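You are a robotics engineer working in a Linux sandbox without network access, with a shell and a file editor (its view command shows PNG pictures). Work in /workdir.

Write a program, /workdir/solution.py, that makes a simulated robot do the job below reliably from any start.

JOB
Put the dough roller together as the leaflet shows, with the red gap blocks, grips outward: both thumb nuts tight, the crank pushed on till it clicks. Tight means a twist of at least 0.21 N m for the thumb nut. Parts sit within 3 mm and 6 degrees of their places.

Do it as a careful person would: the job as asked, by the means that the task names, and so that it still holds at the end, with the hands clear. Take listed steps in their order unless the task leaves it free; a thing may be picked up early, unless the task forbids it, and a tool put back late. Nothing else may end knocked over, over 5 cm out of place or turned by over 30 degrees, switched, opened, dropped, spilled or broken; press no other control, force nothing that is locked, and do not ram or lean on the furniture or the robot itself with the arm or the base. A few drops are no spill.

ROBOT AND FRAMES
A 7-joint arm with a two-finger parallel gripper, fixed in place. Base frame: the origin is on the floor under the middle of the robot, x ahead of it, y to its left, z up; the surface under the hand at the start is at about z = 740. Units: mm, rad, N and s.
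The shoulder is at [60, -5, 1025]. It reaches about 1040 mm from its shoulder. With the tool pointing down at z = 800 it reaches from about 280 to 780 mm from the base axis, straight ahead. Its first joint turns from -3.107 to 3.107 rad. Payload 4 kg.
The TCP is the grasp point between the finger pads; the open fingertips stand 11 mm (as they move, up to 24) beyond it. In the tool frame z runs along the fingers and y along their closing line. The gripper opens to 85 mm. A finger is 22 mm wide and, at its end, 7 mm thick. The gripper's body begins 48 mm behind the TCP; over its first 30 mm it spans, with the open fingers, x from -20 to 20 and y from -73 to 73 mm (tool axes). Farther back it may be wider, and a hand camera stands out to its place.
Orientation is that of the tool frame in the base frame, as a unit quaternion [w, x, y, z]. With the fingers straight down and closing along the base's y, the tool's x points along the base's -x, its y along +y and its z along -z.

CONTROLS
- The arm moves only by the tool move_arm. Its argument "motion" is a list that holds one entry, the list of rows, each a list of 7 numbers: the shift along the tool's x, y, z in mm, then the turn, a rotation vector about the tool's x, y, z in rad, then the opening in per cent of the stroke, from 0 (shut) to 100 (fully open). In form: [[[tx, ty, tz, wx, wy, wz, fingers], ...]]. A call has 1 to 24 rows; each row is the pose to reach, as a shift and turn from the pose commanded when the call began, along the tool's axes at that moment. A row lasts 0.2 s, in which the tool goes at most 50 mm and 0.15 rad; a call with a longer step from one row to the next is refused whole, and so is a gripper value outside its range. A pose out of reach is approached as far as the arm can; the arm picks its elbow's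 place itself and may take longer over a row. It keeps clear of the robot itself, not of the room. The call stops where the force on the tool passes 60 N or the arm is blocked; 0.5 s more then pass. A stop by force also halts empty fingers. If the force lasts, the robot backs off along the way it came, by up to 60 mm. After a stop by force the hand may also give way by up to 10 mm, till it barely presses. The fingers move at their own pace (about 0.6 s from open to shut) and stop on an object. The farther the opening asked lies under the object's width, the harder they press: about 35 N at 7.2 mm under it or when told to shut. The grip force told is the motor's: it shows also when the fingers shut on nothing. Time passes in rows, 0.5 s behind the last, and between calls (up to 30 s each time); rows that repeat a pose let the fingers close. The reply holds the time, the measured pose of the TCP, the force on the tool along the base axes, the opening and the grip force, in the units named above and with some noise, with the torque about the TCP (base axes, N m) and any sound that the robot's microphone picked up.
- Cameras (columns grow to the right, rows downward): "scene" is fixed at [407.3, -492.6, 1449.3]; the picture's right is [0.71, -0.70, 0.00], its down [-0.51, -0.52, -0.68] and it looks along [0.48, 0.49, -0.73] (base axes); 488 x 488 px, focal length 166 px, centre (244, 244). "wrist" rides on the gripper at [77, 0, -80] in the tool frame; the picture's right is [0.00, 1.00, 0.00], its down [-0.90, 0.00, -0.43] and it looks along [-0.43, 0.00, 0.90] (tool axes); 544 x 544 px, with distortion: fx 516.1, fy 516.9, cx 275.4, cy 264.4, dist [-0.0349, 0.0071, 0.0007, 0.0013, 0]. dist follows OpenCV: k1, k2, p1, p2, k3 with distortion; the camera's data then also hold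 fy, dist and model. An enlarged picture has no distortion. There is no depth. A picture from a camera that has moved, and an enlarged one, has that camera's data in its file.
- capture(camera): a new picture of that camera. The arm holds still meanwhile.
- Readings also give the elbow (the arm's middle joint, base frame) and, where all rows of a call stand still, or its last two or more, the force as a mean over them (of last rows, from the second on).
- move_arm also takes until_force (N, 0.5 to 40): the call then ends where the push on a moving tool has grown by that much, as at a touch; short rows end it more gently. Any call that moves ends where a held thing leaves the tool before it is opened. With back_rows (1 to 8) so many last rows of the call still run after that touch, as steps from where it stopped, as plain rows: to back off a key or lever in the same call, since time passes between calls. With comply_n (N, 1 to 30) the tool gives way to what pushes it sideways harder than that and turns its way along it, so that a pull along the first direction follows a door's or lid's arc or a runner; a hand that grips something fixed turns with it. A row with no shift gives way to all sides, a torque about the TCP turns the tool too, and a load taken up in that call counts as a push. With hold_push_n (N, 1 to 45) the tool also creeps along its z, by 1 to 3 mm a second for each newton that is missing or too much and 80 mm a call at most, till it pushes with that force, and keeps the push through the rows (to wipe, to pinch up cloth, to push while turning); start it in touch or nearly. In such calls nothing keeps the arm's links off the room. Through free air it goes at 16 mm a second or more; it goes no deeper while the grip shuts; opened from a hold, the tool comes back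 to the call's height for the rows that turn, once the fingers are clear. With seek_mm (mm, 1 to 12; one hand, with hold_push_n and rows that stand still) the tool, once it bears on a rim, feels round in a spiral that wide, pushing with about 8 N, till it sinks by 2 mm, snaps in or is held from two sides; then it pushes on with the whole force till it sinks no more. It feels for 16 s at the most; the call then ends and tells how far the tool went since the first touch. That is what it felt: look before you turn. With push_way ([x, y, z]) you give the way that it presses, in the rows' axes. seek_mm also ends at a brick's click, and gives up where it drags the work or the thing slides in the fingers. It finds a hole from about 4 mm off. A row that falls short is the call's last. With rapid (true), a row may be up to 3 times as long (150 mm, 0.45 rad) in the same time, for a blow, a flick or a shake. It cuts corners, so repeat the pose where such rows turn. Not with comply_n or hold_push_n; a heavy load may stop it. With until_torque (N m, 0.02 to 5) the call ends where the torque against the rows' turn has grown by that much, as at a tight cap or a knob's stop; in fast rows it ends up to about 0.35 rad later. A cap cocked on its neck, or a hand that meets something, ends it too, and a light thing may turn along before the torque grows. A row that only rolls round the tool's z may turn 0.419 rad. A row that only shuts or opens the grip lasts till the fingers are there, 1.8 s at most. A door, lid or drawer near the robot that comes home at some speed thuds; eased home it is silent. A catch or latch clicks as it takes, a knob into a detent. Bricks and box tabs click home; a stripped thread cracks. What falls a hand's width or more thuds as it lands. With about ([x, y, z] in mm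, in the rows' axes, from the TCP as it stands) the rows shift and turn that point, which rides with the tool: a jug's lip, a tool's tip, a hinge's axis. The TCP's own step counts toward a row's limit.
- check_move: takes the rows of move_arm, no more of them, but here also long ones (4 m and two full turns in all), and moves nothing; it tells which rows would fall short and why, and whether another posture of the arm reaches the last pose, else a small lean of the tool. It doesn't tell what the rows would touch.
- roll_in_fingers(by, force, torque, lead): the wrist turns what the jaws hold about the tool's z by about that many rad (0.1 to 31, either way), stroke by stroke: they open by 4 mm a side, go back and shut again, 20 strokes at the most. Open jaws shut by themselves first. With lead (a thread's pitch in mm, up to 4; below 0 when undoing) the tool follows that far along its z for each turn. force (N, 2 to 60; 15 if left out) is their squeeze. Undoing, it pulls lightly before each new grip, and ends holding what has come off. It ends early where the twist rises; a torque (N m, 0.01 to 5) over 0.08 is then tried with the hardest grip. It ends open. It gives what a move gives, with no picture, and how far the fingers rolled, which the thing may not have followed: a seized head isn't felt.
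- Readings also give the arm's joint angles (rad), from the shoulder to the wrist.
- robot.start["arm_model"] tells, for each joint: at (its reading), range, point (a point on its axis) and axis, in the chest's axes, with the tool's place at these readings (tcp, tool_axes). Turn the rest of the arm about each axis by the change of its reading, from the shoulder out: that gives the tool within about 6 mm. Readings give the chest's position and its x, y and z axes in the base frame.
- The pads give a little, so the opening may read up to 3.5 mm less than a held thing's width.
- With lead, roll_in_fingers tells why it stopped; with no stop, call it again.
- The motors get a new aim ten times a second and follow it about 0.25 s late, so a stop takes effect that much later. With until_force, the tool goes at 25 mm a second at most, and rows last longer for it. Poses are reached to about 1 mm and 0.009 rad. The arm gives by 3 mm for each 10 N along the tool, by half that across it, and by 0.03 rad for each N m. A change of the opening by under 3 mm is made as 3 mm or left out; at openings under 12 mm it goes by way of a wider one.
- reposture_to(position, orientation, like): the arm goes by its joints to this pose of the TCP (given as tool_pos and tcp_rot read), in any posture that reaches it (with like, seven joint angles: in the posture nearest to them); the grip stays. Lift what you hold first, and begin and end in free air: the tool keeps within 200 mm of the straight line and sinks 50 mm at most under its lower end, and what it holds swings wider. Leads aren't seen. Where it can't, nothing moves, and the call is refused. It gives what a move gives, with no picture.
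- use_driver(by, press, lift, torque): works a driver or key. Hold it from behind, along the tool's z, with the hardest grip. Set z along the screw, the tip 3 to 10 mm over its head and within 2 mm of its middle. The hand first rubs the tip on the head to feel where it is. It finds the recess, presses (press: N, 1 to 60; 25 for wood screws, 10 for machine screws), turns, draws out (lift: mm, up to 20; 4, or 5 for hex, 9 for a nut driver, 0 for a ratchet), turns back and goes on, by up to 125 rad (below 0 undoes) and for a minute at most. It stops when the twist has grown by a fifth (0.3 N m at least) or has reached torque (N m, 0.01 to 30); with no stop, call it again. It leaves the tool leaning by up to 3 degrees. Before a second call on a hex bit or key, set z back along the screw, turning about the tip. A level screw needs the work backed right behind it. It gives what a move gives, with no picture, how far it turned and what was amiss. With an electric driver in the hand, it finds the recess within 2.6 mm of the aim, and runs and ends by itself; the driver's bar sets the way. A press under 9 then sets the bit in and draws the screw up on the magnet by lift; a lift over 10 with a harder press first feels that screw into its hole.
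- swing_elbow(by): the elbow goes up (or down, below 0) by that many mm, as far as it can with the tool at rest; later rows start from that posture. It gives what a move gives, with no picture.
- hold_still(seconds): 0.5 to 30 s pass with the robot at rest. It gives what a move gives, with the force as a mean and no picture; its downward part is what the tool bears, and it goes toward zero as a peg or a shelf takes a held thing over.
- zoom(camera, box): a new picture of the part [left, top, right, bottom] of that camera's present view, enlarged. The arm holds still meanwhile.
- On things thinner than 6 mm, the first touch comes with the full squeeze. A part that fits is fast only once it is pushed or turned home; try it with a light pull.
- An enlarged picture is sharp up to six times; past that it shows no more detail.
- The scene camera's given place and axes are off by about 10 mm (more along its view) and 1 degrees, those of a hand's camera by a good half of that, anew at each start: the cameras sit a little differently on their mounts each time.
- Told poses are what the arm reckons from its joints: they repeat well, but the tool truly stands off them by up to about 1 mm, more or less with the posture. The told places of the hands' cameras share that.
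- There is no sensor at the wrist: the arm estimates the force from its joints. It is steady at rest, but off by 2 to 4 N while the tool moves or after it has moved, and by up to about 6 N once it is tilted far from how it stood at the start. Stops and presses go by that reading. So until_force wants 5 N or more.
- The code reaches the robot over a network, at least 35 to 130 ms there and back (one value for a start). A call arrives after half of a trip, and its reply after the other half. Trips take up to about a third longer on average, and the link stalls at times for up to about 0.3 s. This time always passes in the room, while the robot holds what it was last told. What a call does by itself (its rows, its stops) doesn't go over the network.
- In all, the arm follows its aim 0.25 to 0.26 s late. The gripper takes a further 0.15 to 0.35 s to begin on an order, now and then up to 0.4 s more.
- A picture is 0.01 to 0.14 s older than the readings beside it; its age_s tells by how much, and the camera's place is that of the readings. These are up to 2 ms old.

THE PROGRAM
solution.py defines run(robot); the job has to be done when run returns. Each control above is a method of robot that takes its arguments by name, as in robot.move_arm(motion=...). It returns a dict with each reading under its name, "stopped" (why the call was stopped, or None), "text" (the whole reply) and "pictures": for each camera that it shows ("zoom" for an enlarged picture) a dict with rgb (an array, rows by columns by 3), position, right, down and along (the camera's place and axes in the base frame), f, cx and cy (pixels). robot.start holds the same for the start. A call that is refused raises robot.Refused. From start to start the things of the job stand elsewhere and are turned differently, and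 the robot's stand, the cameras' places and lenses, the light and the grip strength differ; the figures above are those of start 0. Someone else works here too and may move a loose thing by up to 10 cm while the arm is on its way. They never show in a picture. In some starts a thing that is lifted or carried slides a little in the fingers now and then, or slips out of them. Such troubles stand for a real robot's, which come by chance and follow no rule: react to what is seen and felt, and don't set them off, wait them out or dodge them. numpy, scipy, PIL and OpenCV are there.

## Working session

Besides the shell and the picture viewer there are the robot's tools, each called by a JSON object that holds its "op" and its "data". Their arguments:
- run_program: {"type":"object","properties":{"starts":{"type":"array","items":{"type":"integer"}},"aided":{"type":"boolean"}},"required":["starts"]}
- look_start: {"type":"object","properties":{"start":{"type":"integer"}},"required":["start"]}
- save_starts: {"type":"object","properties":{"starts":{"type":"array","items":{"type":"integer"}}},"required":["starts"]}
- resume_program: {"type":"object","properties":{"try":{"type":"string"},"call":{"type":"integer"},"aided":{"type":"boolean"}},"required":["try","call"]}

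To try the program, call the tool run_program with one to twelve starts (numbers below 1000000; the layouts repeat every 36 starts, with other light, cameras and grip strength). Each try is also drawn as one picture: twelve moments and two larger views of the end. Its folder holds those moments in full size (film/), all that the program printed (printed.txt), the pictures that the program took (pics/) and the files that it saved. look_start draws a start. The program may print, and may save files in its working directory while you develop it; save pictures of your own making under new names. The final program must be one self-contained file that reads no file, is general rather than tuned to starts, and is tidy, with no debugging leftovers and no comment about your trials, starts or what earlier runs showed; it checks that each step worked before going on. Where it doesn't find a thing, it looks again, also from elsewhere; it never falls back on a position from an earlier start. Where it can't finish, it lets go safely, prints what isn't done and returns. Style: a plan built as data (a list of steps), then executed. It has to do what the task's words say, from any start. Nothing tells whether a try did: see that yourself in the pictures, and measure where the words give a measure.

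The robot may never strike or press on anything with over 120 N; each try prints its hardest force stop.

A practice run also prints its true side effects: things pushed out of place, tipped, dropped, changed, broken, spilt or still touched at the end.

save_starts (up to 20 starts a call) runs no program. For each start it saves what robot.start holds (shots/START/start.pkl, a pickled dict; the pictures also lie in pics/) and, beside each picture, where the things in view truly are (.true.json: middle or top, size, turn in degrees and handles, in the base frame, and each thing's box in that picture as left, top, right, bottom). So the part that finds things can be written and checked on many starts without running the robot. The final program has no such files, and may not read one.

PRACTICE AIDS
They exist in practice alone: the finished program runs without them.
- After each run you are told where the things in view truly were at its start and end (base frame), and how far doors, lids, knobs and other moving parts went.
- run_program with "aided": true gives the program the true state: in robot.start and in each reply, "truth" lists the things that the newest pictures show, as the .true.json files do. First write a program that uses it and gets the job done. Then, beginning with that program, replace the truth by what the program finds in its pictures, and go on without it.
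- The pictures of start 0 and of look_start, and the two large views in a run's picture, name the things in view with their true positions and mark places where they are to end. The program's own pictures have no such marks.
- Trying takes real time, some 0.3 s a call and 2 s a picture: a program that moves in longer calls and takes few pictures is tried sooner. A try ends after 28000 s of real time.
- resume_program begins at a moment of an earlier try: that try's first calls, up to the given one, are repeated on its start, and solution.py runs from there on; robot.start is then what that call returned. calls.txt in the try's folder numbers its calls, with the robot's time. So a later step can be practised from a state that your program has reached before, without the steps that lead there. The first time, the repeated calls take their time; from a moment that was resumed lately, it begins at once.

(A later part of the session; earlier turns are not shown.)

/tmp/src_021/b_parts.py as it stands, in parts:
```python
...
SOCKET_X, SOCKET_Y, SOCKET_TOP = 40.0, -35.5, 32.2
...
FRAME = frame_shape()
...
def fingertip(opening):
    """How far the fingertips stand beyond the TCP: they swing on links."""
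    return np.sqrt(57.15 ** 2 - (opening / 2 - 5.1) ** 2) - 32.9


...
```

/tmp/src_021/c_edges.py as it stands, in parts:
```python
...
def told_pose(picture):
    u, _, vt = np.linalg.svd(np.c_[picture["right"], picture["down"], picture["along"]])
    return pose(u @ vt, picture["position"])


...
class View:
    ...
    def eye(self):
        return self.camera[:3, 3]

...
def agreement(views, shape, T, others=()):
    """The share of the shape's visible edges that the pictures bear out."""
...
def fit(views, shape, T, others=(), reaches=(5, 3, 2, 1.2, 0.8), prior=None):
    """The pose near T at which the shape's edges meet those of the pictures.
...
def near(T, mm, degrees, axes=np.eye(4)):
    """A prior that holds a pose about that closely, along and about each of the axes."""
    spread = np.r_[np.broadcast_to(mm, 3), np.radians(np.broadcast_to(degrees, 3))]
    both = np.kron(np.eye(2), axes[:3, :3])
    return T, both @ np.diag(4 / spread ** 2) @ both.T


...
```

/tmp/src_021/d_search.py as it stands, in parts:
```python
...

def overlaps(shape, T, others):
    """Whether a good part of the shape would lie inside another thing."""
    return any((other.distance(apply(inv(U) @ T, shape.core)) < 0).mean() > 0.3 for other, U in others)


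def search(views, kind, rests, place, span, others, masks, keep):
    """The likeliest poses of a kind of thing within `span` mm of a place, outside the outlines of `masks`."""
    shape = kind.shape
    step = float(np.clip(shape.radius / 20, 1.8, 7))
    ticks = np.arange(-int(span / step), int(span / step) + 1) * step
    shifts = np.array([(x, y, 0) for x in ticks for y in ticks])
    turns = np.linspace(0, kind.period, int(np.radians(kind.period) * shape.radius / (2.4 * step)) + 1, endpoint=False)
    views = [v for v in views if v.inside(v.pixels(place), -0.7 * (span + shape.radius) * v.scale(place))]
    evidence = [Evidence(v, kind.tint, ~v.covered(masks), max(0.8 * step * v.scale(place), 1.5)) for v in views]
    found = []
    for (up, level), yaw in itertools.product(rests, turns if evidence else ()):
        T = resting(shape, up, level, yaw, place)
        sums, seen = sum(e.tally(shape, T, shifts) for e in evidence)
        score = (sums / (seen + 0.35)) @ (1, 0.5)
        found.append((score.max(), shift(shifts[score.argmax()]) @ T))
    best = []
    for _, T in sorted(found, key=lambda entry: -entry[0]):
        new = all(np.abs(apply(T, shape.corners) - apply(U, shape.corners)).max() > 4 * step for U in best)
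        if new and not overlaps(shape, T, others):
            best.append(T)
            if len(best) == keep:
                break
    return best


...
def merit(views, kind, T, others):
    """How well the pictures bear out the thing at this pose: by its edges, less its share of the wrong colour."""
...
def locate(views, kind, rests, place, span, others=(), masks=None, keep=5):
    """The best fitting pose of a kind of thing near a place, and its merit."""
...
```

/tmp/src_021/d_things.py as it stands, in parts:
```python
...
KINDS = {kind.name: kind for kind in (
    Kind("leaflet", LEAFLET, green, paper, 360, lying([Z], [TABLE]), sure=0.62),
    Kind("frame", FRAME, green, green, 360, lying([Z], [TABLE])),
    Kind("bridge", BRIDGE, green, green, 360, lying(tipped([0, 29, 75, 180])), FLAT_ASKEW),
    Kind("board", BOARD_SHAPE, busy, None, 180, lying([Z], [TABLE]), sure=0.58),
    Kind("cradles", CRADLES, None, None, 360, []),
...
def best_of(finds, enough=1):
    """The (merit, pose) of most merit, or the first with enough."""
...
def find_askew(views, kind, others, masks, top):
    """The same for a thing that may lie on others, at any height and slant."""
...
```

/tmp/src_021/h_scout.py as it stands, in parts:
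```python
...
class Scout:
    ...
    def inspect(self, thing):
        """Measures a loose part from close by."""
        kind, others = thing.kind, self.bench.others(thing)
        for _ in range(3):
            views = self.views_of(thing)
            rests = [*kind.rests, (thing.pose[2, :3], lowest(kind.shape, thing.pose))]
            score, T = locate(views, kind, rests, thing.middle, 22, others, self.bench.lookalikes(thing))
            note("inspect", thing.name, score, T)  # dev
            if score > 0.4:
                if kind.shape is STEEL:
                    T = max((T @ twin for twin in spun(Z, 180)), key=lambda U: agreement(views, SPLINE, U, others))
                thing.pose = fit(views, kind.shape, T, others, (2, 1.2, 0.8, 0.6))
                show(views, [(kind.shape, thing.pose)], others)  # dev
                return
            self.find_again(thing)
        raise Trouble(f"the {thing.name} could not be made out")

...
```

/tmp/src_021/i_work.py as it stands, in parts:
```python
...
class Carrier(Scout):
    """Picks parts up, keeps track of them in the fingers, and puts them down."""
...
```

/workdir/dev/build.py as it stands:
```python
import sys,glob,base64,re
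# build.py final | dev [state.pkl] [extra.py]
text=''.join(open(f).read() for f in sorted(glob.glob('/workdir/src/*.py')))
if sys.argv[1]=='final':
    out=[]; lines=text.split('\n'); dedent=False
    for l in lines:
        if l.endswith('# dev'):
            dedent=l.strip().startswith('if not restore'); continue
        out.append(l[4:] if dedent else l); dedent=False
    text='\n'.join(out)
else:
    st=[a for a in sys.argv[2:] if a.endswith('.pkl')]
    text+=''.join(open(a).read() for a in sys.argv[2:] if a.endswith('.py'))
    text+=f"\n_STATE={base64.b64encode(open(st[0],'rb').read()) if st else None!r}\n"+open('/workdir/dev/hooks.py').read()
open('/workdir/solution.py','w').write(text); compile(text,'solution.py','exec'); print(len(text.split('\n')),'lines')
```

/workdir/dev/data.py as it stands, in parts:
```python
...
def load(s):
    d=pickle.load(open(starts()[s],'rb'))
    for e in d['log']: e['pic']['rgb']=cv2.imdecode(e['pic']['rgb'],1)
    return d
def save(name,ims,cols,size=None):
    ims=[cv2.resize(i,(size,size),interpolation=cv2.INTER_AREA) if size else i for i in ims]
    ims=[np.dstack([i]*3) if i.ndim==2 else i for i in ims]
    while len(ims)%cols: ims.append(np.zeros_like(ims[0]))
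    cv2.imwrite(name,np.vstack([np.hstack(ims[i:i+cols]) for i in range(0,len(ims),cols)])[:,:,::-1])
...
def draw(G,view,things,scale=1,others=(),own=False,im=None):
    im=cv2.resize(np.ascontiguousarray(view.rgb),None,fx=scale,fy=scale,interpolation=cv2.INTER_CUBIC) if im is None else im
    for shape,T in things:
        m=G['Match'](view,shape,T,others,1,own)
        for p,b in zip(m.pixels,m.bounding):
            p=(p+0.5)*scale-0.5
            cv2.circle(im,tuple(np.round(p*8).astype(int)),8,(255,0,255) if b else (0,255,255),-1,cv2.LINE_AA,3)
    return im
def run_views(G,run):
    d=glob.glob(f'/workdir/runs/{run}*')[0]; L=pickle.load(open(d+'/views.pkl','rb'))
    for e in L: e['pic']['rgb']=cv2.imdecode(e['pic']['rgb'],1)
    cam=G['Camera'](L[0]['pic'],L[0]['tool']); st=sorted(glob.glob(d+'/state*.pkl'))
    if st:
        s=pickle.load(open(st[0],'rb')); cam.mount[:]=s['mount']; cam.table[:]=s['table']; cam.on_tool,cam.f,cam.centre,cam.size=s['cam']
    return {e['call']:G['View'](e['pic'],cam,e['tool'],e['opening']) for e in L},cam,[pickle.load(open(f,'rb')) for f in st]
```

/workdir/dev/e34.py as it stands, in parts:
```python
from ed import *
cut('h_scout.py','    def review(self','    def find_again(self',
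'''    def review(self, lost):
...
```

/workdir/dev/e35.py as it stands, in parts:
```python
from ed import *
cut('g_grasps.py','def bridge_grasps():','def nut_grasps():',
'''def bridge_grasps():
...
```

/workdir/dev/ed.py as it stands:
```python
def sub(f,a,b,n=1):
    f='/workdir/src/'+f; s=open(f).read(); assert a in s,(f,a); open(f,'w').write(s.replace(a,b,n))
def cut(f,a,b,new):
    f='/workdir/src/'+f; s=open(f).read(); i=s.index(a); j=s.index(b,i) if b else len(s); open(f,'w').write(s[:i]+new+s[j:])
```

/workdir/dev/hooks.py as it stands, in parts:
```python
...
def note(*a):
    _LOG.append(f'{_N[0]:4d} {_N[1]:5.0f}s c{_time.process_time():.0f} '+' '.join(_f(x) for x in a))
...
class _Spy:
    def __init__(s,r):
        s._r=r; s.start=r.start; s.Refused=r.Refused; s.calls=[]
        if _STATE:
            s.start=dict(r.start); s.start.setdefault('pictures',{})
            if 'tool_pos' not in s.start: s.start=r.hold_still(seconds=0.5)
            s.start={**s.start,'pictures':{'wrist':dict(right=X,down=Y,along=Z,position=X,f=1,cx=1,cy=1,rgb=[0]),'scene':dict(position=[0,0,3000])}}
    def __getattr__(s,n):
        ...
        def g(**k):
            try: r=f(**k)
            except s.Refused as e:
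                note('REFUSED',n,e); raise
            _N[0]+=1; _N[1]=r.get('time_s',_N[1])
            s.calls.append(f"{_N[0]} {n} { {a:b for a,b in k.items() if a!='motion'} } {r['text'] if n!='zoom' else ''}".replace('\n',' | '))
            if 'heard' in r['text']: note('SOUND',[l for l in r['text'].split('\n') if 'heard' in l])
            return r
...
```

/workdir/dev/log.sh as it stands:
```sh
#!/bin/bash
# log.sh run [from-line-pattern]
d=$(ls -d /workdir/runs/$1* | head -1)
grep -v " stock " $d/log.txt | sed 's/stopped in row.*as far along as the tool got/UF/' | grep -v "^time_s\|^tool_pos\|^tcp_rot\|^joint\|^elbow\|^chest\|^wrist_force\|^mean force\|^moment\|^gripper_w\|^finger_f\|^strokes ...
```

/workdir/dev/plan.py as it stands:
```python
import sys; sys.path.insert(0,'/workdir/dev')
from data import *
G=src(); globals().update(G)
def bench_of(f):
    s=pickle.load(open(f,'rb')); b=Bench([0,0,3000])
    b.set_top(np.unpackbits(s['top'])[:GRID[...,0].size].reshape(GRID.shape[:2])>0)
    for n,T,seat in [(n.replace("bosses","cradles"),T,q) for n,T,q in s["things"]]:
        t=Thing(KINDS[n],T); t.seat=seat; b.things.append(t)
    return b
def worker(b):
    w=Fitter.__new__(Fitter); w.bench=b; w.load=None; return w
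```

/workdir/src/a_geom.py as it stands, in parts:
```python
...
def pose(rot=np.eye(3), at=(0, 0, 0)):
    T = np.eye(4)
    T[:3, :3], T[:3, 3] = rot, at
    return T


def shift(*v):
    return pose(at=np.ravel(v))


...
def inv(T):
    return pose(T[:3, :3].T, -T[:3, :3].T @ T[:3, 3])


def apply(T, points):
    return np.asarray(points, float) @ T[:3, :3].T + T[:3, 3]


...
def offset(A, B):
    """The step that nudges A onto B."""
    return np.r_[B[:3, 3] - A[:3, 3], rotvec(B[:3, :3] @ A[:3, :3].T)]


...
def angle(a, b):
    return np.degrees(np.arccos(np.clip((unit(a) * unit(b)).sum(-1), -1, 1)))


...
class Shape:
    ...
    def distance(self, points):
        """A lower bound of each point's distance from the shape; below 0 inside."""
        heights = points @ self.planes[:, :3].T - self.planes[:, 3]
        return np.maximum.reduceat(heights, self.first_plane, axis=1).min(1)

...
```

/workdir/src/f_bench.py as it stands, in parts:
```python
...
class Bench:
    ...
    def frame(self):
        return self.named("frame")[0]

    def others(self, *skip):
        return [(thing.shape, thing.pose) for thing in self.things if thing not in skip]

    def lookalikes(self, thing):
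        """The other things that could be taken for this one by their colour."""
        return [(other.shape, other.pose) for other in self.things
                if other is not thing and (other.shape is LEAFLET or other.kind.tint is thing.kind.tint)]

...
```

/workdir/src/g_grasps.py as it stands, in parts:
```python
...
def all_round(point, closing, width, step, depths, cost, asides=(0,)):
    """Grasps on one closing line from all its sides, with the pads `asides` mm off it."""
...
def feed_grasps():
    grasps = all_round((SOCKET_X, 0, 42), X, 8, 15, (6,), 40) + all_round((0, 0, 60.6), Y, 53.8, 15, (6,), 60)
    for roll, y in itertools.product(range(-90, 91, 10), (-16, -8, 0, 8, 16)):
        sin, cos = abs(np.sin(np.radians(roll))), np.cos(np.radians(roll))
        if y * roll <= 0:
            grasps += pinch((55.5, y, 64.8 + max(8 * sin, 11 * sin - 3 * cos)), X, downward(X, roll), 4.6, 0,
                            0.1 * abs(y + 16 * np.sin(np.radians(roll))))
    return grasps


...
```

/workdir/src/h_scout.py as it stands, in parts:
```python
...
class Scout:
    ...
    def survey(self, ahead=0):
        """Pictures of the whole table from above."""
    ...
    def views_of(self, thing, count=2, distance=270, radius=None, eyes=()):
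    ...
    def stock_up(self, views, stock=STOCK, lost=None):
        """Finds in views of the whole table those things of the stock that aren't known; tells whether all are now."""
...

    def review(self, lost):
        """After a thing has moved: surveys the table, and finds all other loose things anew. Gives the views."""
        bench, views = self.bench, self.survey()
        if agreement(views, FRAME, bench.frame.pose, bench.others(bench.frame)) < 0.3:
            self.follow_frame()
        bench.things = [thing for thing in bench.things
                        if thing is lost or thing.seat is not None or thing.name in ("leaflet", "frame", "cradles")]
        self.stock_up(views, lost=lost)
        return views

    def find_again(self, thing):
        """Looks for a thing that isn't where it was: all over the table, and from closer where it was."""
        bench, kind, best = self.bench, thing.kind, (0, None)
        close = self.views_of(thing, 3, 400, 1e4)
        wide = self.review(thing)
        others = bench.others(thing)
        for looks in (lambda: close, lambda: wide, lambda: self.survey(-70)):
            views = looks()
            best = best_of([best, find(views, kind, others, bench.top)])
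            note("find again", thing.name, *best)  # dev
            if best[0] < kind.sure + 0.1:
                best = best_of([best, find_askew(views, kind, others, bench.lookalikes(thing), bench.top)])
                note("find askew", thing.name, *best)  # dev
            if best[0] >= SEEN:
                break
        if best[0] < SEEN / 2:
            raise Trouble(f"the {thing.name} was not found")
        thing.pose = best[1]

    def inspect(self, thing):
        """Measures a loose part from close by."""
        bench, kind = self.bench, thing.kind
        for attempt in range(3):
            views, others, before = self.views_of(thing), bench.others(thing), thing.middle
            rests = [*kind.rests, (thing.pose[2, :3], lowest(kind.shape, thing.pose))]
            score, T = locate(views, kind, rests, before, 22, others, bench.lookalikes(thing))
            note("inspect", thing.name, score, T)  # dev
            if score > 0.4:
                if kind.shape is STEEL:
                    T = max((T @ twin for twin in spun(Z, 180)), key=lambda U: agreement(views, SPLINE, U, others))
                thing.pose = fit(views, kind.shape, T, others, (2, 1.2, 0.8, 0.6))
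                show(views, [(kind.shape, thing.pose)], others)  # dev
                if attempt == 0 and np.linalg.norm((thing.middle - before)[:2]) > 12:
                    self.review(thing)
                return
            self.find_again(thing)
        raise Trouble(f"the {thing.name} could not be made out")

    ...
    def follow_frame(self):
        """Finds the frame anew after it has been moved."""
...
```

```bash
cd /workdir && cat > dev/e36.py <<'EOF'
from ed import *
cut('h_scout.py','    def review(self','    def find_again(self',
'''    def review(self, lost):
        """After a thing has moved: surveys the table, and finds anew what else isn't seen in its place. Gives the views."""
        def stands(thing):
            fixed = thing is lost or thing.seat is not None or thing.name in ("leaflet", "frame", "cradles")
            return fixed or thing.name != "board" and merit(views, thing.kind, thing.pose, bench.others(thing, lost)) > 0.42

        bench, views = self.bench, self.survey()
        if agreement(views, FRAME, bench.frame.pose, bench.others(bench.frame)) < 0.3:
            self.follow_frame()
        bench.things = [thing for thing in bench.things if stands(thing)]
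        self.stock_up(views, lost=lost)
        return views

''')
sub('h_scout.py','''            views, others, before = self.views_of(thing), bench.others(thing), thing.middle
''','''            views, others, before = self.views_of(thing), bench.others(thing), thing.pose
''')
sub('h_scout.py','locate(views, kind, rests, before, 22,','locate(views, kind, rests, thing.middle, 22,')
sub('h_scout.py','''                if attempt == 0 and np.linalg.norm((thing.middle - before)[:2]) > 12:
''','''                moves = apply(thing.pose, [0 * Z, kind.shape.middle]) - apply(before, [0 * Z, kind.shape.middle])
                if attempt == 0 and np.linalg.norm(moves[:, :2], axis=1).min() > 14:
''')
sub('h_scout.py','''                best = best_of([best, find_askew(views, kind, others, bench.lookalikes(thing), bench.top)])
''','''                score, T = find_askew(views, kind, others, bench.lookalikes(thing), bench.top)
                best = best_of([best, (0.85 * score, T)])
''')
cut('d_search.py','def overlaps(','def search(','''def overlaps(shape, T, others):
    """Whether a good part of the shape would lie inside another thing, or it would be one that is known already."""
    return any((other.distance(apply(inv(U) @ T, shape.core)) < 0).mean() > 0.3
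               or other is shape and np.linalg.norm(apply(T, shape.middle) - apply(U, shape.middle)) < 0.8 * shape.radius
               for other, U in others)


''')
sub('g_grasps.py','''    grasps = all_round((SOCKET_X, 0, 42), X, 8, 15, (6,), 40) + all_round((0, 0, 60.6), Y, 53.8, 15, (6,), 60)
''','''    grasps = all_round((0, 0, 60.6), Y, 53.8, 15, (6,), 60) + all_round((0, 0, 60.6), Z, 4.8, 30, (-12,), 50)
    grasps += [g for z in (42, 28, 14) for g in all_round((SOCKET_X, 0, z), X, 8, 15, (6,), 82 - z)]
''')
EOF
cd dev && python e36.py && python t30.py; head -c 900 ../shots/3/pics/*wrist*.true.json
```

```text
021_start78 0.809097888110065 [ 322. -400.  750.] [ 0.06 -1.   -0.01]
ways [(array([0., 0., 1.]), 20)] guess pickable 198 seatable 339
[(0, np.float64(32.0), 45), (1, np.float64(32.0), 45)] 12 197 339
parks {(np.float64(300.0), np.float64(-400.0)), (np.float64(300.0), np.float64(-500.0)), (np.float64(500.0), np.float64(-400.0)), (np.float64(400.0), np.float64(-400.0)), (np.float64(400.0), np.float64(400.0)), (np.float64(400.0), np.float64(300.0))} room 0.510886155919934 []
routes 5
021_start80 0.723286250741161 [644. -96. 777.] [0.   0.97 0.23]
ways [(array([0., 0., 1.]), 140), (array([0., 0., 1.]), 140)] guess pickable 146 seatable 112
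[(0, 8, 29), (9, 8, 37), (9, 4.6, 38), (1, 4.6, 30)] 140 22 111
parks {(np.float64(800.0), np.float64(100.0)), (np.float64(800.0), np.float64(0.0)), (np.float64(900.0), np.float64(100.0)), (np.float64(900.0), np.float64(0.0)), (np.float64(300.0), np.float64(-400.0)), (np.float64(400.0), np.float64(400.0)), (np.float64(400.0), np.float64(-400.0)), (np.float64(400.0), np.float64(-500.0)), (np.float64(400.0), np.float64(300.0))} room 0.15160573187867232 [('frame', np.float64(0.2)), ('steel roller', np.float64(9.5))]
routes 4
{"time_s": 0.0, "things": [{"name": "dough roller frame", "centre": [617.0, 70.0, 813.0], "size": [190.0, 135.0, 146.0], "yaw": 177.0, "tilt": 0, "foot_top_z": [740.0, 886.0], "box": [-7, 279, 128, 492]}, {"name": "steel roller", "centre": [710.0, -230.0, 768.0], "size": [36.0, 36.0, 186.0], "yaw": -2.0, "tilt": 90, "foot_top_z": [749.0, 787.0]}, {"name": "wooden roller", "centre": [635.0, -238.0, 768.0], "size": [36.0, 36.0, 166.0], "yaw": -2.0, "tilt": 90, "foot_top_z": [749.0, 787.0]}, {"name": "feed table", "centre": [485.0, -284.0, 789.0], "size": [116.0, 54.0, 78.0], "yaw": 76.0, "tilt": 0, "foot_top_z": [750.0, 828.0]}, {"name": "red gap block", "centre": [597.0, 244.0, 764.0], "size": [32.0, 20.0, 28.0], "yaw": 146.0, "tilt": 0, "foot_top_z": [750.0, 778.0], "box": [223, 356, 264, 402]}, {"name": "red gap block", "centre": [666.0, 237.0, 764.0], "size": [32.0, 20.0, 28.0], "yaw":
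```

```bash
cd /workdir && cat >> dev/hooks.py <<'EOF'
_HAND=[]
_ml=Carrier.measure_load
def _ml2(self,view):
    before=self.load[1].copy(); truth=getattr(self.robot,'truth',None)
    _ml(self,view)
    th=self.load[0]; e=dict(call=view.call,name=th.name,before=before,after=self.load[1].copy(),others=[(t.name,t.pose.copy()) for t in self.bench.things if t is not th],truth=truth)
    if truth:
        c=min(truth['things'] if isinstance(truth,dict) else truth,key=lambda t:np.linalg.norm(np.array(t.get('centre',[0,0,0]))-th.middle))
        note('   truth',c['name'],'err',(np.array(c['centre'])-th.middle)@view.tool[:3,:3],'nominal',(np.array(c['centre'])-apply(view.tool@before,th.shape.middle))@view.tool[:3,:3],'tilt',c.get('tilt'),angle(th.pose[:3,2],Z))
        s=self.robot.start['pictures']['scene']; l=apply(inv(told_pose(s)),th.middle); p=s['f']*l[:2]/l[2]+[s['cx'],s['cy']]
        z=self.robot.zoom(camera='scene',box=[*(p-40),*(p+40)])['pictures']['zoom']; e['scene']={**z,'rgb':cv2.imencode('.png',np.ascontiguousarray(z['rgb']))[1]}
    _HAND.append(e); _pickle.dump(_HAND,open('hand.pkl','wb'))
Carrier.measure_load=_ml2
EOF
sed -i "s/            _N\[0\]+=1; _N\[1\]=r.get('time_s',_N\[1\])/            _N[0]+=1; _N[1]=r.get('time_s',_N[1]); s.truth=r.get('truth')/; s/s.calls=\[\]$/s.calls=[]; s.truth=None/" dev/hooks.py && grep -n "truth" dev/hooks.py | head -3 && python dev/build.py dev
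```

```text
47:        s._r=r; s.start=r.start; s.Refused=r.Refused; s.calls=[]; s.truth=None
58:            _N[0]+=1; _N[1]=r.get('time_s',_N[1]); s.truth=r.get('truth')
74:    before=self.load[1].copy(); truth=getattr(self.robot,'truth',None)
2063 lines
```

{"op": "run_program", "data": {"starts": [78,80,84,86], "aided": true}}

```text
start 78: the program ran to its end; ended at 892 s after 412 calls; force stops 0; side effects: none; picture: runs/022_start78/film.png
truly, at the start (base frame, mm): dough roller frame middle [612.0, -80.0, 813.0], turned -93.0 degrees; steel roller middle [713.0, -352.0, 768.0], turned 2.0 degrees; wooden roller middle [639.0, -364.0, 768.0], turned 2.0 degrees; feed table middle [560.0, -301.0, 789.0], turned -107.0 degrees; red gap block middle [661.0, 154.0, 764.0], turned -93.0 degrees; red gap block middle [549.0, 95.0, 750.0], turned 22.0 degrees; top bridge middle [523.0, 250.0, 765.0], turned 87.0 degrees; roller crank middle [605.0, 250.0, 761.0], turned 177.0 degrees; dough roller leaflet middle [355.0, -68.0, 873.0], turned 92.0 degrees; crank board middle [621.0, 246.0, 745.0], turned 87.0 degrees; roller board middle [620.0, -355.0, 755.0], turned 92.0 degrees
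truly, at the end (base frame, mm): dough roller frame middle [612.0, -80.0, 813.0], turned -93.0 degrees; steel roller middle [629.0, -91.0, 800.0], turned 177.0 degrees; wooden roller middle [629.0, -81.0, 840.0], turned -3.0 degrees; feed table middle [576.0, -78.0, 793.0], turned -93.0 degrees; red gap block middle [625.0, -163.0, 820.0], turned -93.0 degrees; top bridge middle [630.0, -82.0, 861.0], turned -93.0 degrees; thumb nut middle [605.0, -155.0, 877.0], turned 129.0 degrees; roller crank middle [623.0, -201.0, 781.0], turned 174.0 degrees; roller board middle [618.0, -355.0, 755.0], turned 92.0 degrees; dough roller leaflet middle [355.0, -68.0, 873.0], turned 92.0 degrees

start 80: the program ran to its end; ended at 1205 s after 626 calls; force stops 0; side effects: none; picture: runs/022_start80/film.png
truly, at the start (base frame, mm): dough roller frame middle [627.0, -52.0, 813.0], turned 21.0 degrees; steel roller middle [714.0, -340.0, 768.0], turned 0.0 degrees; wooden roller middle [639.0, -350.0, 768.0], turned 0.0 degrees; feed table middle [491.0, -410.0, 784.0], turned 51.0 degrees; red gap block middle [633.0, 159.0, 764.0], turned 135.0 degrees; top bridge middle [506.0, 175.0, 760.0], turned 88.0 degrees; roller crank middle [605.0, 233.0, 761.0], turned 180.0 degrees; dough roller leaflet middle [355.0, -60.0, 873.0], turned 90.0 degrees; roller board middle [620.0, -340.0, 755.0], turned 90.0 degrees
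truly, at the end (base frame, mm): dough roller frame middle [627.0, -52.0, 813.0], turned 21.0 degrees; steel roller middle [630.0, -33.0, 800.0], turned -69.0 degrees; wooden roller middle [621.0, -36.0, 840.0], turned 111.0 degrees; feed table middle [640.0, -85.0, 793.0], turned -159.0 degrees; red gap block middle [697.0, -6.0, 820.0], turned 21.0 degrees; red gap block middle [544.0, -65.0, 820.0], turned -159.0 degrees; top bridge middle [622.0, -35.0, 861.0], turned 21.0 degrees; thumb nut middle [698.0, -28.0, 877.0], turned 144.0 degrees; thumb nut middle [544.0, -44.0, 877.0], turned 148.0 degrees; roller crank middle [730.0, 12.0, 783.0], turned 111.0 degrees; crank board middle [620.0, 230.0, 745.0], turned 90.0 degrees; dough roller leaflet middle [353.0, -58.0, 873.0], turned 89.0 degrees; roller board middle [620.0, -341.0, 755.0], turned 90.0 degrees
Stopped: the crank's handle doesn't come down. Not done: crank's handle straight down.

start 84: the program ran to its end; ended at 943 s after 435 calls; force stops 0; side effects: none; picture: runs/022_start84/film.png
truly, at the start (base frame, mm): dough roller frame middle [687.0, -74.0, 813.0], turned -86.0 degrees; steel roller middle [715.0, -397.0, 768.0], turned -2.0 degrees; wooden roller middle [640.0, -404.0, 768.0], turned -2.0 degrees; feed table middle [513.0, -449.0, 775.0], turned -149.0 degrees; red gap block middle [592.0, 114.0, 764.0], turned 35.0 degrees; top bridge middle [522.0, 180.0, 765.0], turned 90.0 degrees; roller crank middle [604.0, 183.0, 761.0], turned 180.0 degrees; dough roller leaflet middle [355.0, -110.0, 873.0], turned 90.0 degrees; roller board middle [621.0, -393.0, 755.0], turned 88.0 degrees
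truly, at the end (base frame, mm): dough roller frame middle [687.0, -74.0, 813.0], turned -86.0 degrees; steel roller middle [705.0, -82.0, 800.0], turned -176.0 degrees; wooden roller middle [704.0, -72.0, 840.0], turned 4.0 degrees; feed table middle [651.0, -76.0, 793.0], turned -86.0 degrees; red gap block middle [710.0, -154.0, 820.0], turned -86.0 degrees; top bridge middle [705.0, -73.0, 861.0], turned -86.0 degrees; thumb nut middle [689.0, -149.0, 877.0], turned 42.0 degrees; roller crank middle [712.0, -191.0, 781.0], turned 4.0 degrees; roller board middle [621.0, -393.0, 755.0], turned 88.0 degrees; dough roller leaflet middle [355.0, -110.0, 873.0], turned 90.0 degrees

start 86: the program ran to its end; ended at 922 s after 402 calls; force stops 0; side effects: none; picture: runs/022_start86/film.png
truly, at the start (base frame, mm): dough roller frame middle [547.0, -48.0, 813.0], turned -8.0 degrees; steel roller middle [659.0, -348.0, 768.0], turned -1.0 degrees; wooden roller middle [584.0, -356.0, 768.0], turned -1.0 degrees; feed table middle [480.0, -344.0, 789.0], turned 89.0 degrees; red gap block middle [614.0, 123.0, 764.0], turned -92.0 degrees; red gap block middle [542.0, 292.0, 764.0], turned 80.0 degrees; top bridge middle [468.0, 197.0, 765.0], turned 89.0 degrees; roller crank middle [556.0, 218.0, 761.0], turned 178.0 degrees; roller board middle [565.0, -346.0, 755.0], turned 89.0 degrees; dough roller leaflet middle [305.0, -60.0, 873.0], turned 90.0 degrees
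truly, at the end (base frame, mm): dough roller frame middle [547.0, -48.0, 813.0], turned -8.0 degrees; steel roller middle [559.0, -32.0, 800.0], turned -98.0 degrees; wooden roller middle [549.0, -31.0, 840.0], turned 82.0 degrees; feed table middle [542.0, -83.0, 793.0], turned -8.0 degrees; red gap block middle [630.0, -43.0, 820.0], turned -8.0 degrees; red gap block middle [468.0, -18.0, 820.0], turned 172.0 degrees; top bridge middle [549.0, -31.0, 861.0], turned -8.0 degrees; thumb nut middle [621.0, -61.0, 877.0], turned -37.0 degrees; thumb nut middle [478.0, 0.0, 877.0], turned -63.0 degrees; roller crank middle [668.0, -48.0, 781.0], turned -104.0 degrees; crank board middle [571.0, 214.0, 745.0], turned 88.0 degrees; blue gap block middle [619.0, 301.0, 763.0], turned 88.0 degrees; dough roller leaflet middle [305.0, -60.0, 873.0], turned 90.0 degrees; roller board middle [565.0, -346.0, 755.0], turned 89.0 degrees
```

```bash
cd /workdir && for s in 78 80 84 86; do echo "== $s"; grep -ah "truth\|slid\|TROUBLE" runs/022_start$s/log.txt | cut -c1-150 | sed 's/ c[0-9]* / /'; done
```

```text
== 78
  55   105s    truth steel roller err [-0.8 -0.1 0.5] nominal [-0.4 0.6 0.2] tilt 90 9.91
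  88   146s    truth red gap block err [-1.3 0.2 1.7] nominal [-1.5 0.2 1.6] tilt 90 90.14
 116   181s    truth red gap block err [-1.1 -0.8 0.6] nominal [-0.6 -0.1 -0.0] tilt 1 1.26
 152   226s    truth red gap block err [-0.0 -0.2 2.7] nominal [-0.8 -0.1 2.5] tilt 1 0.15
 186   268s    truth wooden roller err [1.2 0.4 1.7] nominal [1.2 0.1 0.9] tilt 90 0.30
 221   307s    truth top bridge err [1.5 -0.1 0.4] nominal [0.9 -0.1 0.2] tilt 0 0.48
 255   345s    truth thumb nut err [-0.1 0.5 0.4] nominal [-0.4 0.6 -0.2] tilt 1 0.86
 292   557s    truth thumb nut err [-0.2 -0.5 1.1] nominal [-0.6 -0.3 1.0] tilt 0 0.13
 330   779s    truth feed table err [0.5 0.2 -0.0] nominal [0.8 0.4 0.5] tilt 1 0.26
 365   823s    truth roller crank err [0.9 0.1 1.8] nominal [0.5 0.2 1.2] tilt 90 0.50
== 80
  52   102s TROUBLE stopped in row 15: the held thing left the tool <633.6 -80.2 938.6 yaw30 tilt171>
 111   173s    truth steel roller err [-0.2 -0.9 1.1] nominal [-0.5 -0.8 0.3] tilt 90 10.24
 145   218s slid? 0.47 [5.5 -0.1 -6.2 | -0.3 6.0 0.1]
 145   218s    truth red gap block err [0.4 -0.7 1.1] nominal [-0.3 -0.7 0.5] tilt 1 0.46
 180   266s    truth red gap block err [1.5 0.5 -0.1] nominal [0.6 0.1 -0.8] tilt 0 1.28
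 215   314s    truth wooden roller err [-0.7 -0.6 1.0] nominal [-1.7 -0.3 0.1] tilt 90 0.53
 249   353s    truth top bridge err [-0.8 -0.4 0.5] nominal [-0.6 -0.3 -0.3] tilt 0 0.21
 283   396s    truth thumb nut err [-0.2 0.7 -0.3] nominal [-0.2 1.0 -0.2] tilt 1 0.63
 311   428s    truth thumb nut err [-0.8 -0.1 0.5] nominal [-0.4 -0.1 0.6] tilt 0 0.49
 348   657s    truth thumb nut err [-0.7 0.2 0.5] nominal [-0.7 0.3 0.2] tilt 2 0.94
 385   890s slid? 0.67 [-14.4 0.1 37.0 | -0.5 -15.1 0.4]
 385   890s    truth feed table err [4.2 0.1 -8.7] nominal [-8.8 -0.1 18.1] tilt 52 53.60
 391   894s slid? 0.65 [-3.2 0.2 7.5 | -0.4 0.8 0.2]
 391   894s    truth feed table err [4.0 0.9 -7.5] nominal [4.7 0.7 -7.0] tilt 67 68.14
 416   925s TROUBLE stopped in row 9: the held thing left the tool <483.2 -300.6 869.9 yaw-47 tilt169>
 475  1003s    truth feed table err [0.0 1.0 0.0] nominal [-0.6 0.6 0.1] tilt 90 89.38
 503  1039s    truth feed table err [0.3 -0.2 -0.0] nominal [0.2 -0.1 -0.2] tilt 0 0.25
 537  1081s    truth roller crank err [-0.1 -0.6 1.5] nominal [-0.5 -0.4 0.4] tilt 90 0.92
 584  1156s TROUBLE the hand can't get at the crank <663.0 56.2 962.0 yaw120 tilt168>
 590  1164s TROUBLE the hand can't get at the crank <738.1 -12.9 977.9 yaw-29 tilt168>
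 596  1170s TROUBLE the hand can't get at the crank <727.9 63.2 972.7 yaw91 tilt180>
 602  1177s TROUBLE the hand can't get at the crank <737.0 -15.0 978.1 yaw-30 tilt168>
 608  1184s TROUBLE the hand can't get at the crank <727.8 64.4 971.5 yaw91 tilt180>
 614  1191s TROUBLE the hand can't get at the crank <737.0 -14.0 979.2 yaw-30 tilt168>
 620  1197s TROUBLE the hand can't get at the crank <728.0 63.9 971.8 yaw91 tilt180>
== 84
  55   104s    truth steel roller err [-0.0 0.5 1.3] nominal [-1.0 0.2 1.0] tilt 90 10.29
  90   150s slid? 0.53 [-15.5 -0.1 4.8 | -0.5 -33.0 0.1]
  90   150s    truth red gap block err [-0.1 0.7 0.6] nominal [-0.1 0.4 0.6] tilt 1 0.69
  95   153s slid? 0.54 [4.3 -0.0 -3.1 | -0.1 4.8 -0.0]
  95   153s    truth red gap block err [0.1 0.8 0.9] nominal [0.3 0.8 0.9] tilt 1 0.49
 129   195s slid? 0.39 [-1.4 0.0 -1.3 | 0.1 -0.4 -0.0]
 129   195s    truth red gap block err [0.7 1.2 0.9] nominal [-0.7 1.2 -0.2] tilt 2 0.51
 164   239s slid? 0.51 [7.0 -0.1 7.7 | -0.0 -2.3 0.2]
 164   239s    truth wooden roller err [0.1 0.4 0.2] nominal [0.3 -0.4 0.2] tilt 90 0.36
 200   286s    truth top bridge err [-0.1 1.2 1.2] nominal [1.0 0.3 0.8] tilt 0 1.11
 234   323s slid? 0.67 [-1.5 -0.3 0.7 | -0.5 -5.5 0.0]
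 234   323s    truth thumb nut err [-1.2 0.2 1.7] nominal [-1.0 -0.0 1.5] tilt 4 0.84
 271   546s    truth thumb nut err [-0.1 0.4 1.2] nominal [0.2 0.1 1.3] tilt 1 0.53
 308   769s slid? 0.51 [7.7 0.1 -21.6 | 0.5 -12.2 0.3]
 308   769s    truth feed table err [-0.4 1.2 1.9] nominal [-1.2 1.1 0.8] tilt 68 67.44
 336   804s    truth feed table err [0.3 0.1 0.6] nominal [0.3 -0.4 0.6] tilt 0 0.92
 371   846s    truth roller crank err [0.7 0.9 0.7] nominal [0.8 0.3 0.6] tilt 90 15.10
== 86
  54   106s    truth steel roller err [0.3 -0.1 0.8] nominal [-0.1 -0.0 0.0] tilt 90 9.67
  88   150s slid? 0.50 [-2.9 -0.0 2.8 | -0.0 -0.6 0.0]
  88   150s    truth red gap block err [-0.2 -0.2 0.8] nominal [-0.1 -0.2 1.1] tilt 0 0.70
  93   154s slid? 0.50 [-2.6 -0.0 0.4 | -0.1 -2.7 0.0]
  93   154s    truth red gap block err [0.4 -0.1 0.6] nominal [-0.3 -0.1 0.0] tilt 3 0.38
 128   201s    truth red gap block err [0.7 0.1 -0.4] nominal [-0.4 -0.1 -0.3] tilt 0 0.15
 162   246s    truth wooden roller err [0.5 -0.1 -0.2] nominal [-0.6 -0.2 -1.3] tilt 90 0.26
 196   287s    truth top bridge err [0.3 0.5 0.0] nominal [0.2 0.4 -0.1] tilt 1 0.44
 230   326s    truth thumb nut err [0.0 0.1 -0.4] nominal [0.7 0.3 -0.0] tilt 1 0.27
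 267   549s    truth thumb nut err [0.8 -0.1 -0.4] nominal [0.8 0.2 -0.3] tilt 1 0.84
 304   781s    truth feed table err [0.4 -0.7 0.3] nominal [0.7 -0.4 0.3] tilt 1 1.40
 338   822s    truth roller crank err [0.6 -0.4 0.0] nominal [-0.1 -0.5 -1.0] tilt 90 0.82
```

```bash
cd /workdir && W=170 dev/log.sh 022_start80 | sed -n '/STEP crank.s handle/,$p' | grep -v "^ *[0-9]* *[0-9]*s c[0-9]* frame" | cut -c1-150 | head -50
```

```text
 550  1096s c94 STEP crank's handle straight down 
 550  1096s c94 crank off 87.46
 550  1096s c97 swing -87.46 33.00 0.00 [3.3, 5.8, 9.7] [23, 39, 56]
 553  1105s c97 before grasp 0.67 [0.1 0.0 -0.0 | -0.0 -0.1 -0.2]
 557  1113s c97 gripped 22.00 40.90 [1.7 -1.7 0.6] [0.7 0.2 0.1 | 0.2 -0.1 -0.0]
 558  1117s c97 swung [-0.9 0.2 -0.5] None
 567  1129s c98 at seat? crank 0.66 -0.12 0.79
 567  1129s c98 crank off 40.19
 567  1129s c100 swing -40.19 20.00 0.00 [5.5, 7.3, 15.1] [30, 40, 50]
 570  1135s c100 before grasp 0.70 [0.1 0.6 -0.6 | 0.1 0.1 0.2]
 574  1142s c100 gripped 22.00 40.90 [0.0 -2.0 1.2] [-0.1 -0.2 0.2 | 0.1 0.1 0.0]
 575  1145s c100 swung [-0.4 0.1 0.0] None
 584  1156s c101 at seat? crank 0.71 -0.52 1.27
 584  1156s c101 crank off 20.51
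 584  1156s c102 TROUBLE the hand can't get at the crank <663.0 56.2 962.0 yaw120 tilt168>
 590  1164s c103 at seat? crank 0.70 -0.19 0.83
 590  1164s c103 crank off 19.17
 590  1164s c103 TROUBLE the hand can't get at the crank <738.1 -12.9 977.9 yaw-29 tilt168>
 596  1170s c104 at seat? crank 0.68 0.03 1.01
 596  1170s c104 crank off 19.30
 596  1170s c104 TROUBLE the hand can't get at the crank <727.9 63.2 972.7 yaw91 tilt180>
 602  1177s c105 at seat? crank 0.69 0.03 0.76
 602  1177s c105 crank off 19.34
 602  1177s c106 TROUBLE the hand can't get at the crank <737.0 -15.0 978.1 yaw-30 tilt168>
 608  1184s c107 at seat? crank 0.69 0.04 0.98
 608  1184s c107 crank off 19.26
 608  1184s c107 TROUBLE the hand can't get at the crank <727.8 64.4 971.5 yaw91 tilt180>
 614  1191s c108 at seat? crank 0.70 -0.02 0.96
 614  1191s c108 crank off 19.41
 614  1191s c108 TROUBLE the hand can't get at the crank <737.0 -14.0 979.2 yaw-30 tilt168>
 620  1197s c109 at seat? crank 0.65 -0.05 1.13
 620  1197s c109 crank off 19.39
 620  1197s c110 TROUBLE the hand can't get at the crank <728.0 63.9 971.8 yaw91 tilt180>
 626  1205s c111 at seat? crank 0.67 -0.07 0.99
```

```bash
cd /workdir/dev && cat > t31.py <<'EOF'
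from plan import *
ims=[]
for run,ks in (('022_start80',(8,9,1,5)),('022_start78',(1,2,8,9))):
    H=pickle.load(open(f'/workdir/runs/{run}/hand.pkl','rb'))
    for k in ks: e=H[k]; ims.append(cv2.imdecode(e['scene']['rgb'],1)); print(run,e['call'],e['name'],e['scene']['f'],ims[-1].shape)
save('m.png',ims,4,400)
EOF
python t31.py
```

```text
022_start80 385 feed table 1207.1 (488, 488, 3)
022_start80 391 feed table 1207.1 (488, 488, 3)
022_start80 145 red block 1207.1 (488, 488, 3)
022_start80 283 thumb nut 1207.1 (488, 488, 3)
022_start78 88 red block 1153.1 (488, 488, 3)
022_start78 116 red block 1153.1 (488, 488, 3)
022_start78 330 feed table 1153.1 (488, 488, 3)
022_start78 365 crank 1153.1 (488, 488, 3)
```

View /workdir/dev/m.png

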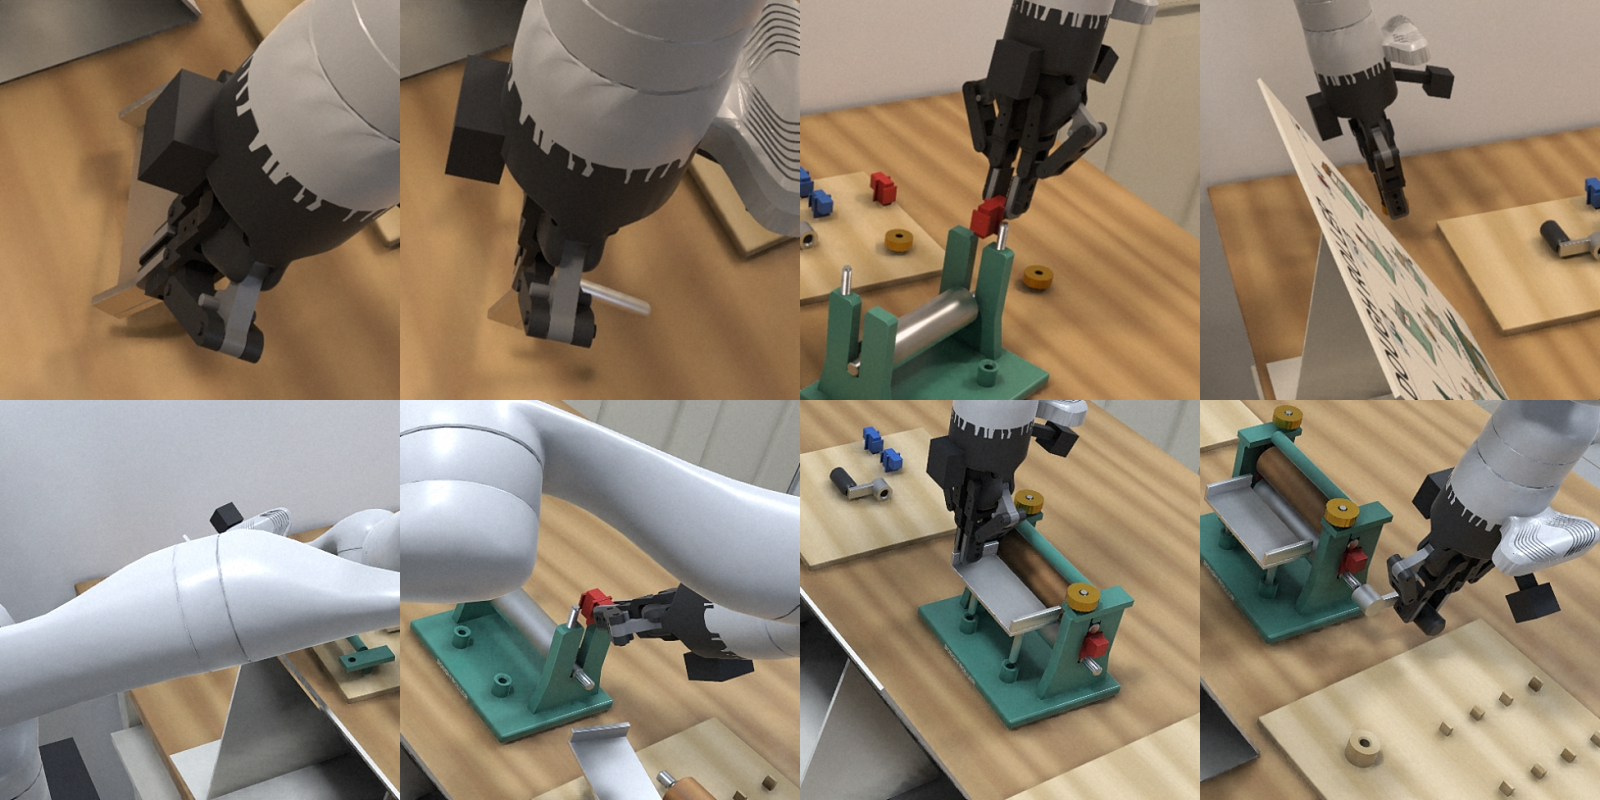

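```bash
cd /workdir/dev && cat > hand.py <<'EOF'
from plan import *
G['note']=lambda *a:None
def entries(runs):
    out=[]
    for run in runs:
        V,cam,st=run_views(G,run)
        for e in pickle.load(open(f'/workdir/runs/{run}/hand.pkl','rb')):
            e['view']=V[e['call']]; e['run']=run; e['kind']=KINDS[e['name']]; e['oth']=[(KINDS[n].shape,T) for n,T in e['others']]
            if e['truth']:
                tr=e['truth']['things'] if isinstance(e['truth'],dict) else e['truth']; m=apply(e['view'].tool@e['after'],e['kind'].shape.middle)
                e['true']=min(tr,key=lambda t:np.linalg.norm(np.array(t.get('centre',[0,0,0]))-m))
            out.append(e)
    return out
EOF
cat > t32.py <<'EOF'
from hand import *
E=[e for e in entries(['022_start80']) if e['call'] in (385,391,475,503)]
ims=[]
for e in E:
    v,k=e['view'],e['kind']; T=v.tool@e['after']; c=np.array(e['true']['centre'])
    T2=shift(c-apply(T,k.shape.middle))@T; T3=fit([v],k.shape,T2,e['oth'],(3,2,1.2,0.8),near(T2,(1,1,1),(3,6,2),v.tool))
    pin=v.tool@shift(0,0,fingertip(v.opening)-8)
    print(e['call'],merit([v],k,T,e['oth']),merit([v],k,T3,e['oth']),(c-apply(T3,k.shape.middle)).round(1),e['true']['tilt'],angle(T3[:3,2],Z),'slide at pinch',offset(np.eye(4),inv(pin)@T3@inv(v.tool@e['before'])@pin).round(2))
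    ims+=[draw(G,v,[(k.shape,T)],others=e['oth']),draw(G,v,[(k.shape,T3)],others=e['oth'])]
save('m.png',ims[:4]+ims[4:8:2],3,520)
EOF
python t32.py
```

```text
385 0.6714903918959126 0.6304683485127687 [ 0.2  1.  -0.2] 52 52.8568815338828 slide at pinch [-0.59  0.86  8.43 -0.   -0.28 -0.  ]
391 0.5698669772180768 0.5798497903957138 [-0.   0.5 -0.6] 67 67.19032022731383 slide at pinch [ 5.79  0.62 -8.6  -0.01 -0.02  0.  ]
475 0.7910800226362246 0.7376724219214202 [-0.1  0.6  0. ] 90 89.2976917909102 slide at pinch [-1.01 -0.09  1.13  0.03  0.01  0.01]
503 0.8313825838989821 0.8276966353303801 [ 0.3 -0.  -0.1] 0 0.3986770367477979 slide at pinch [-0.2   0.34  0.04  0.01  0.    0.  ]
```

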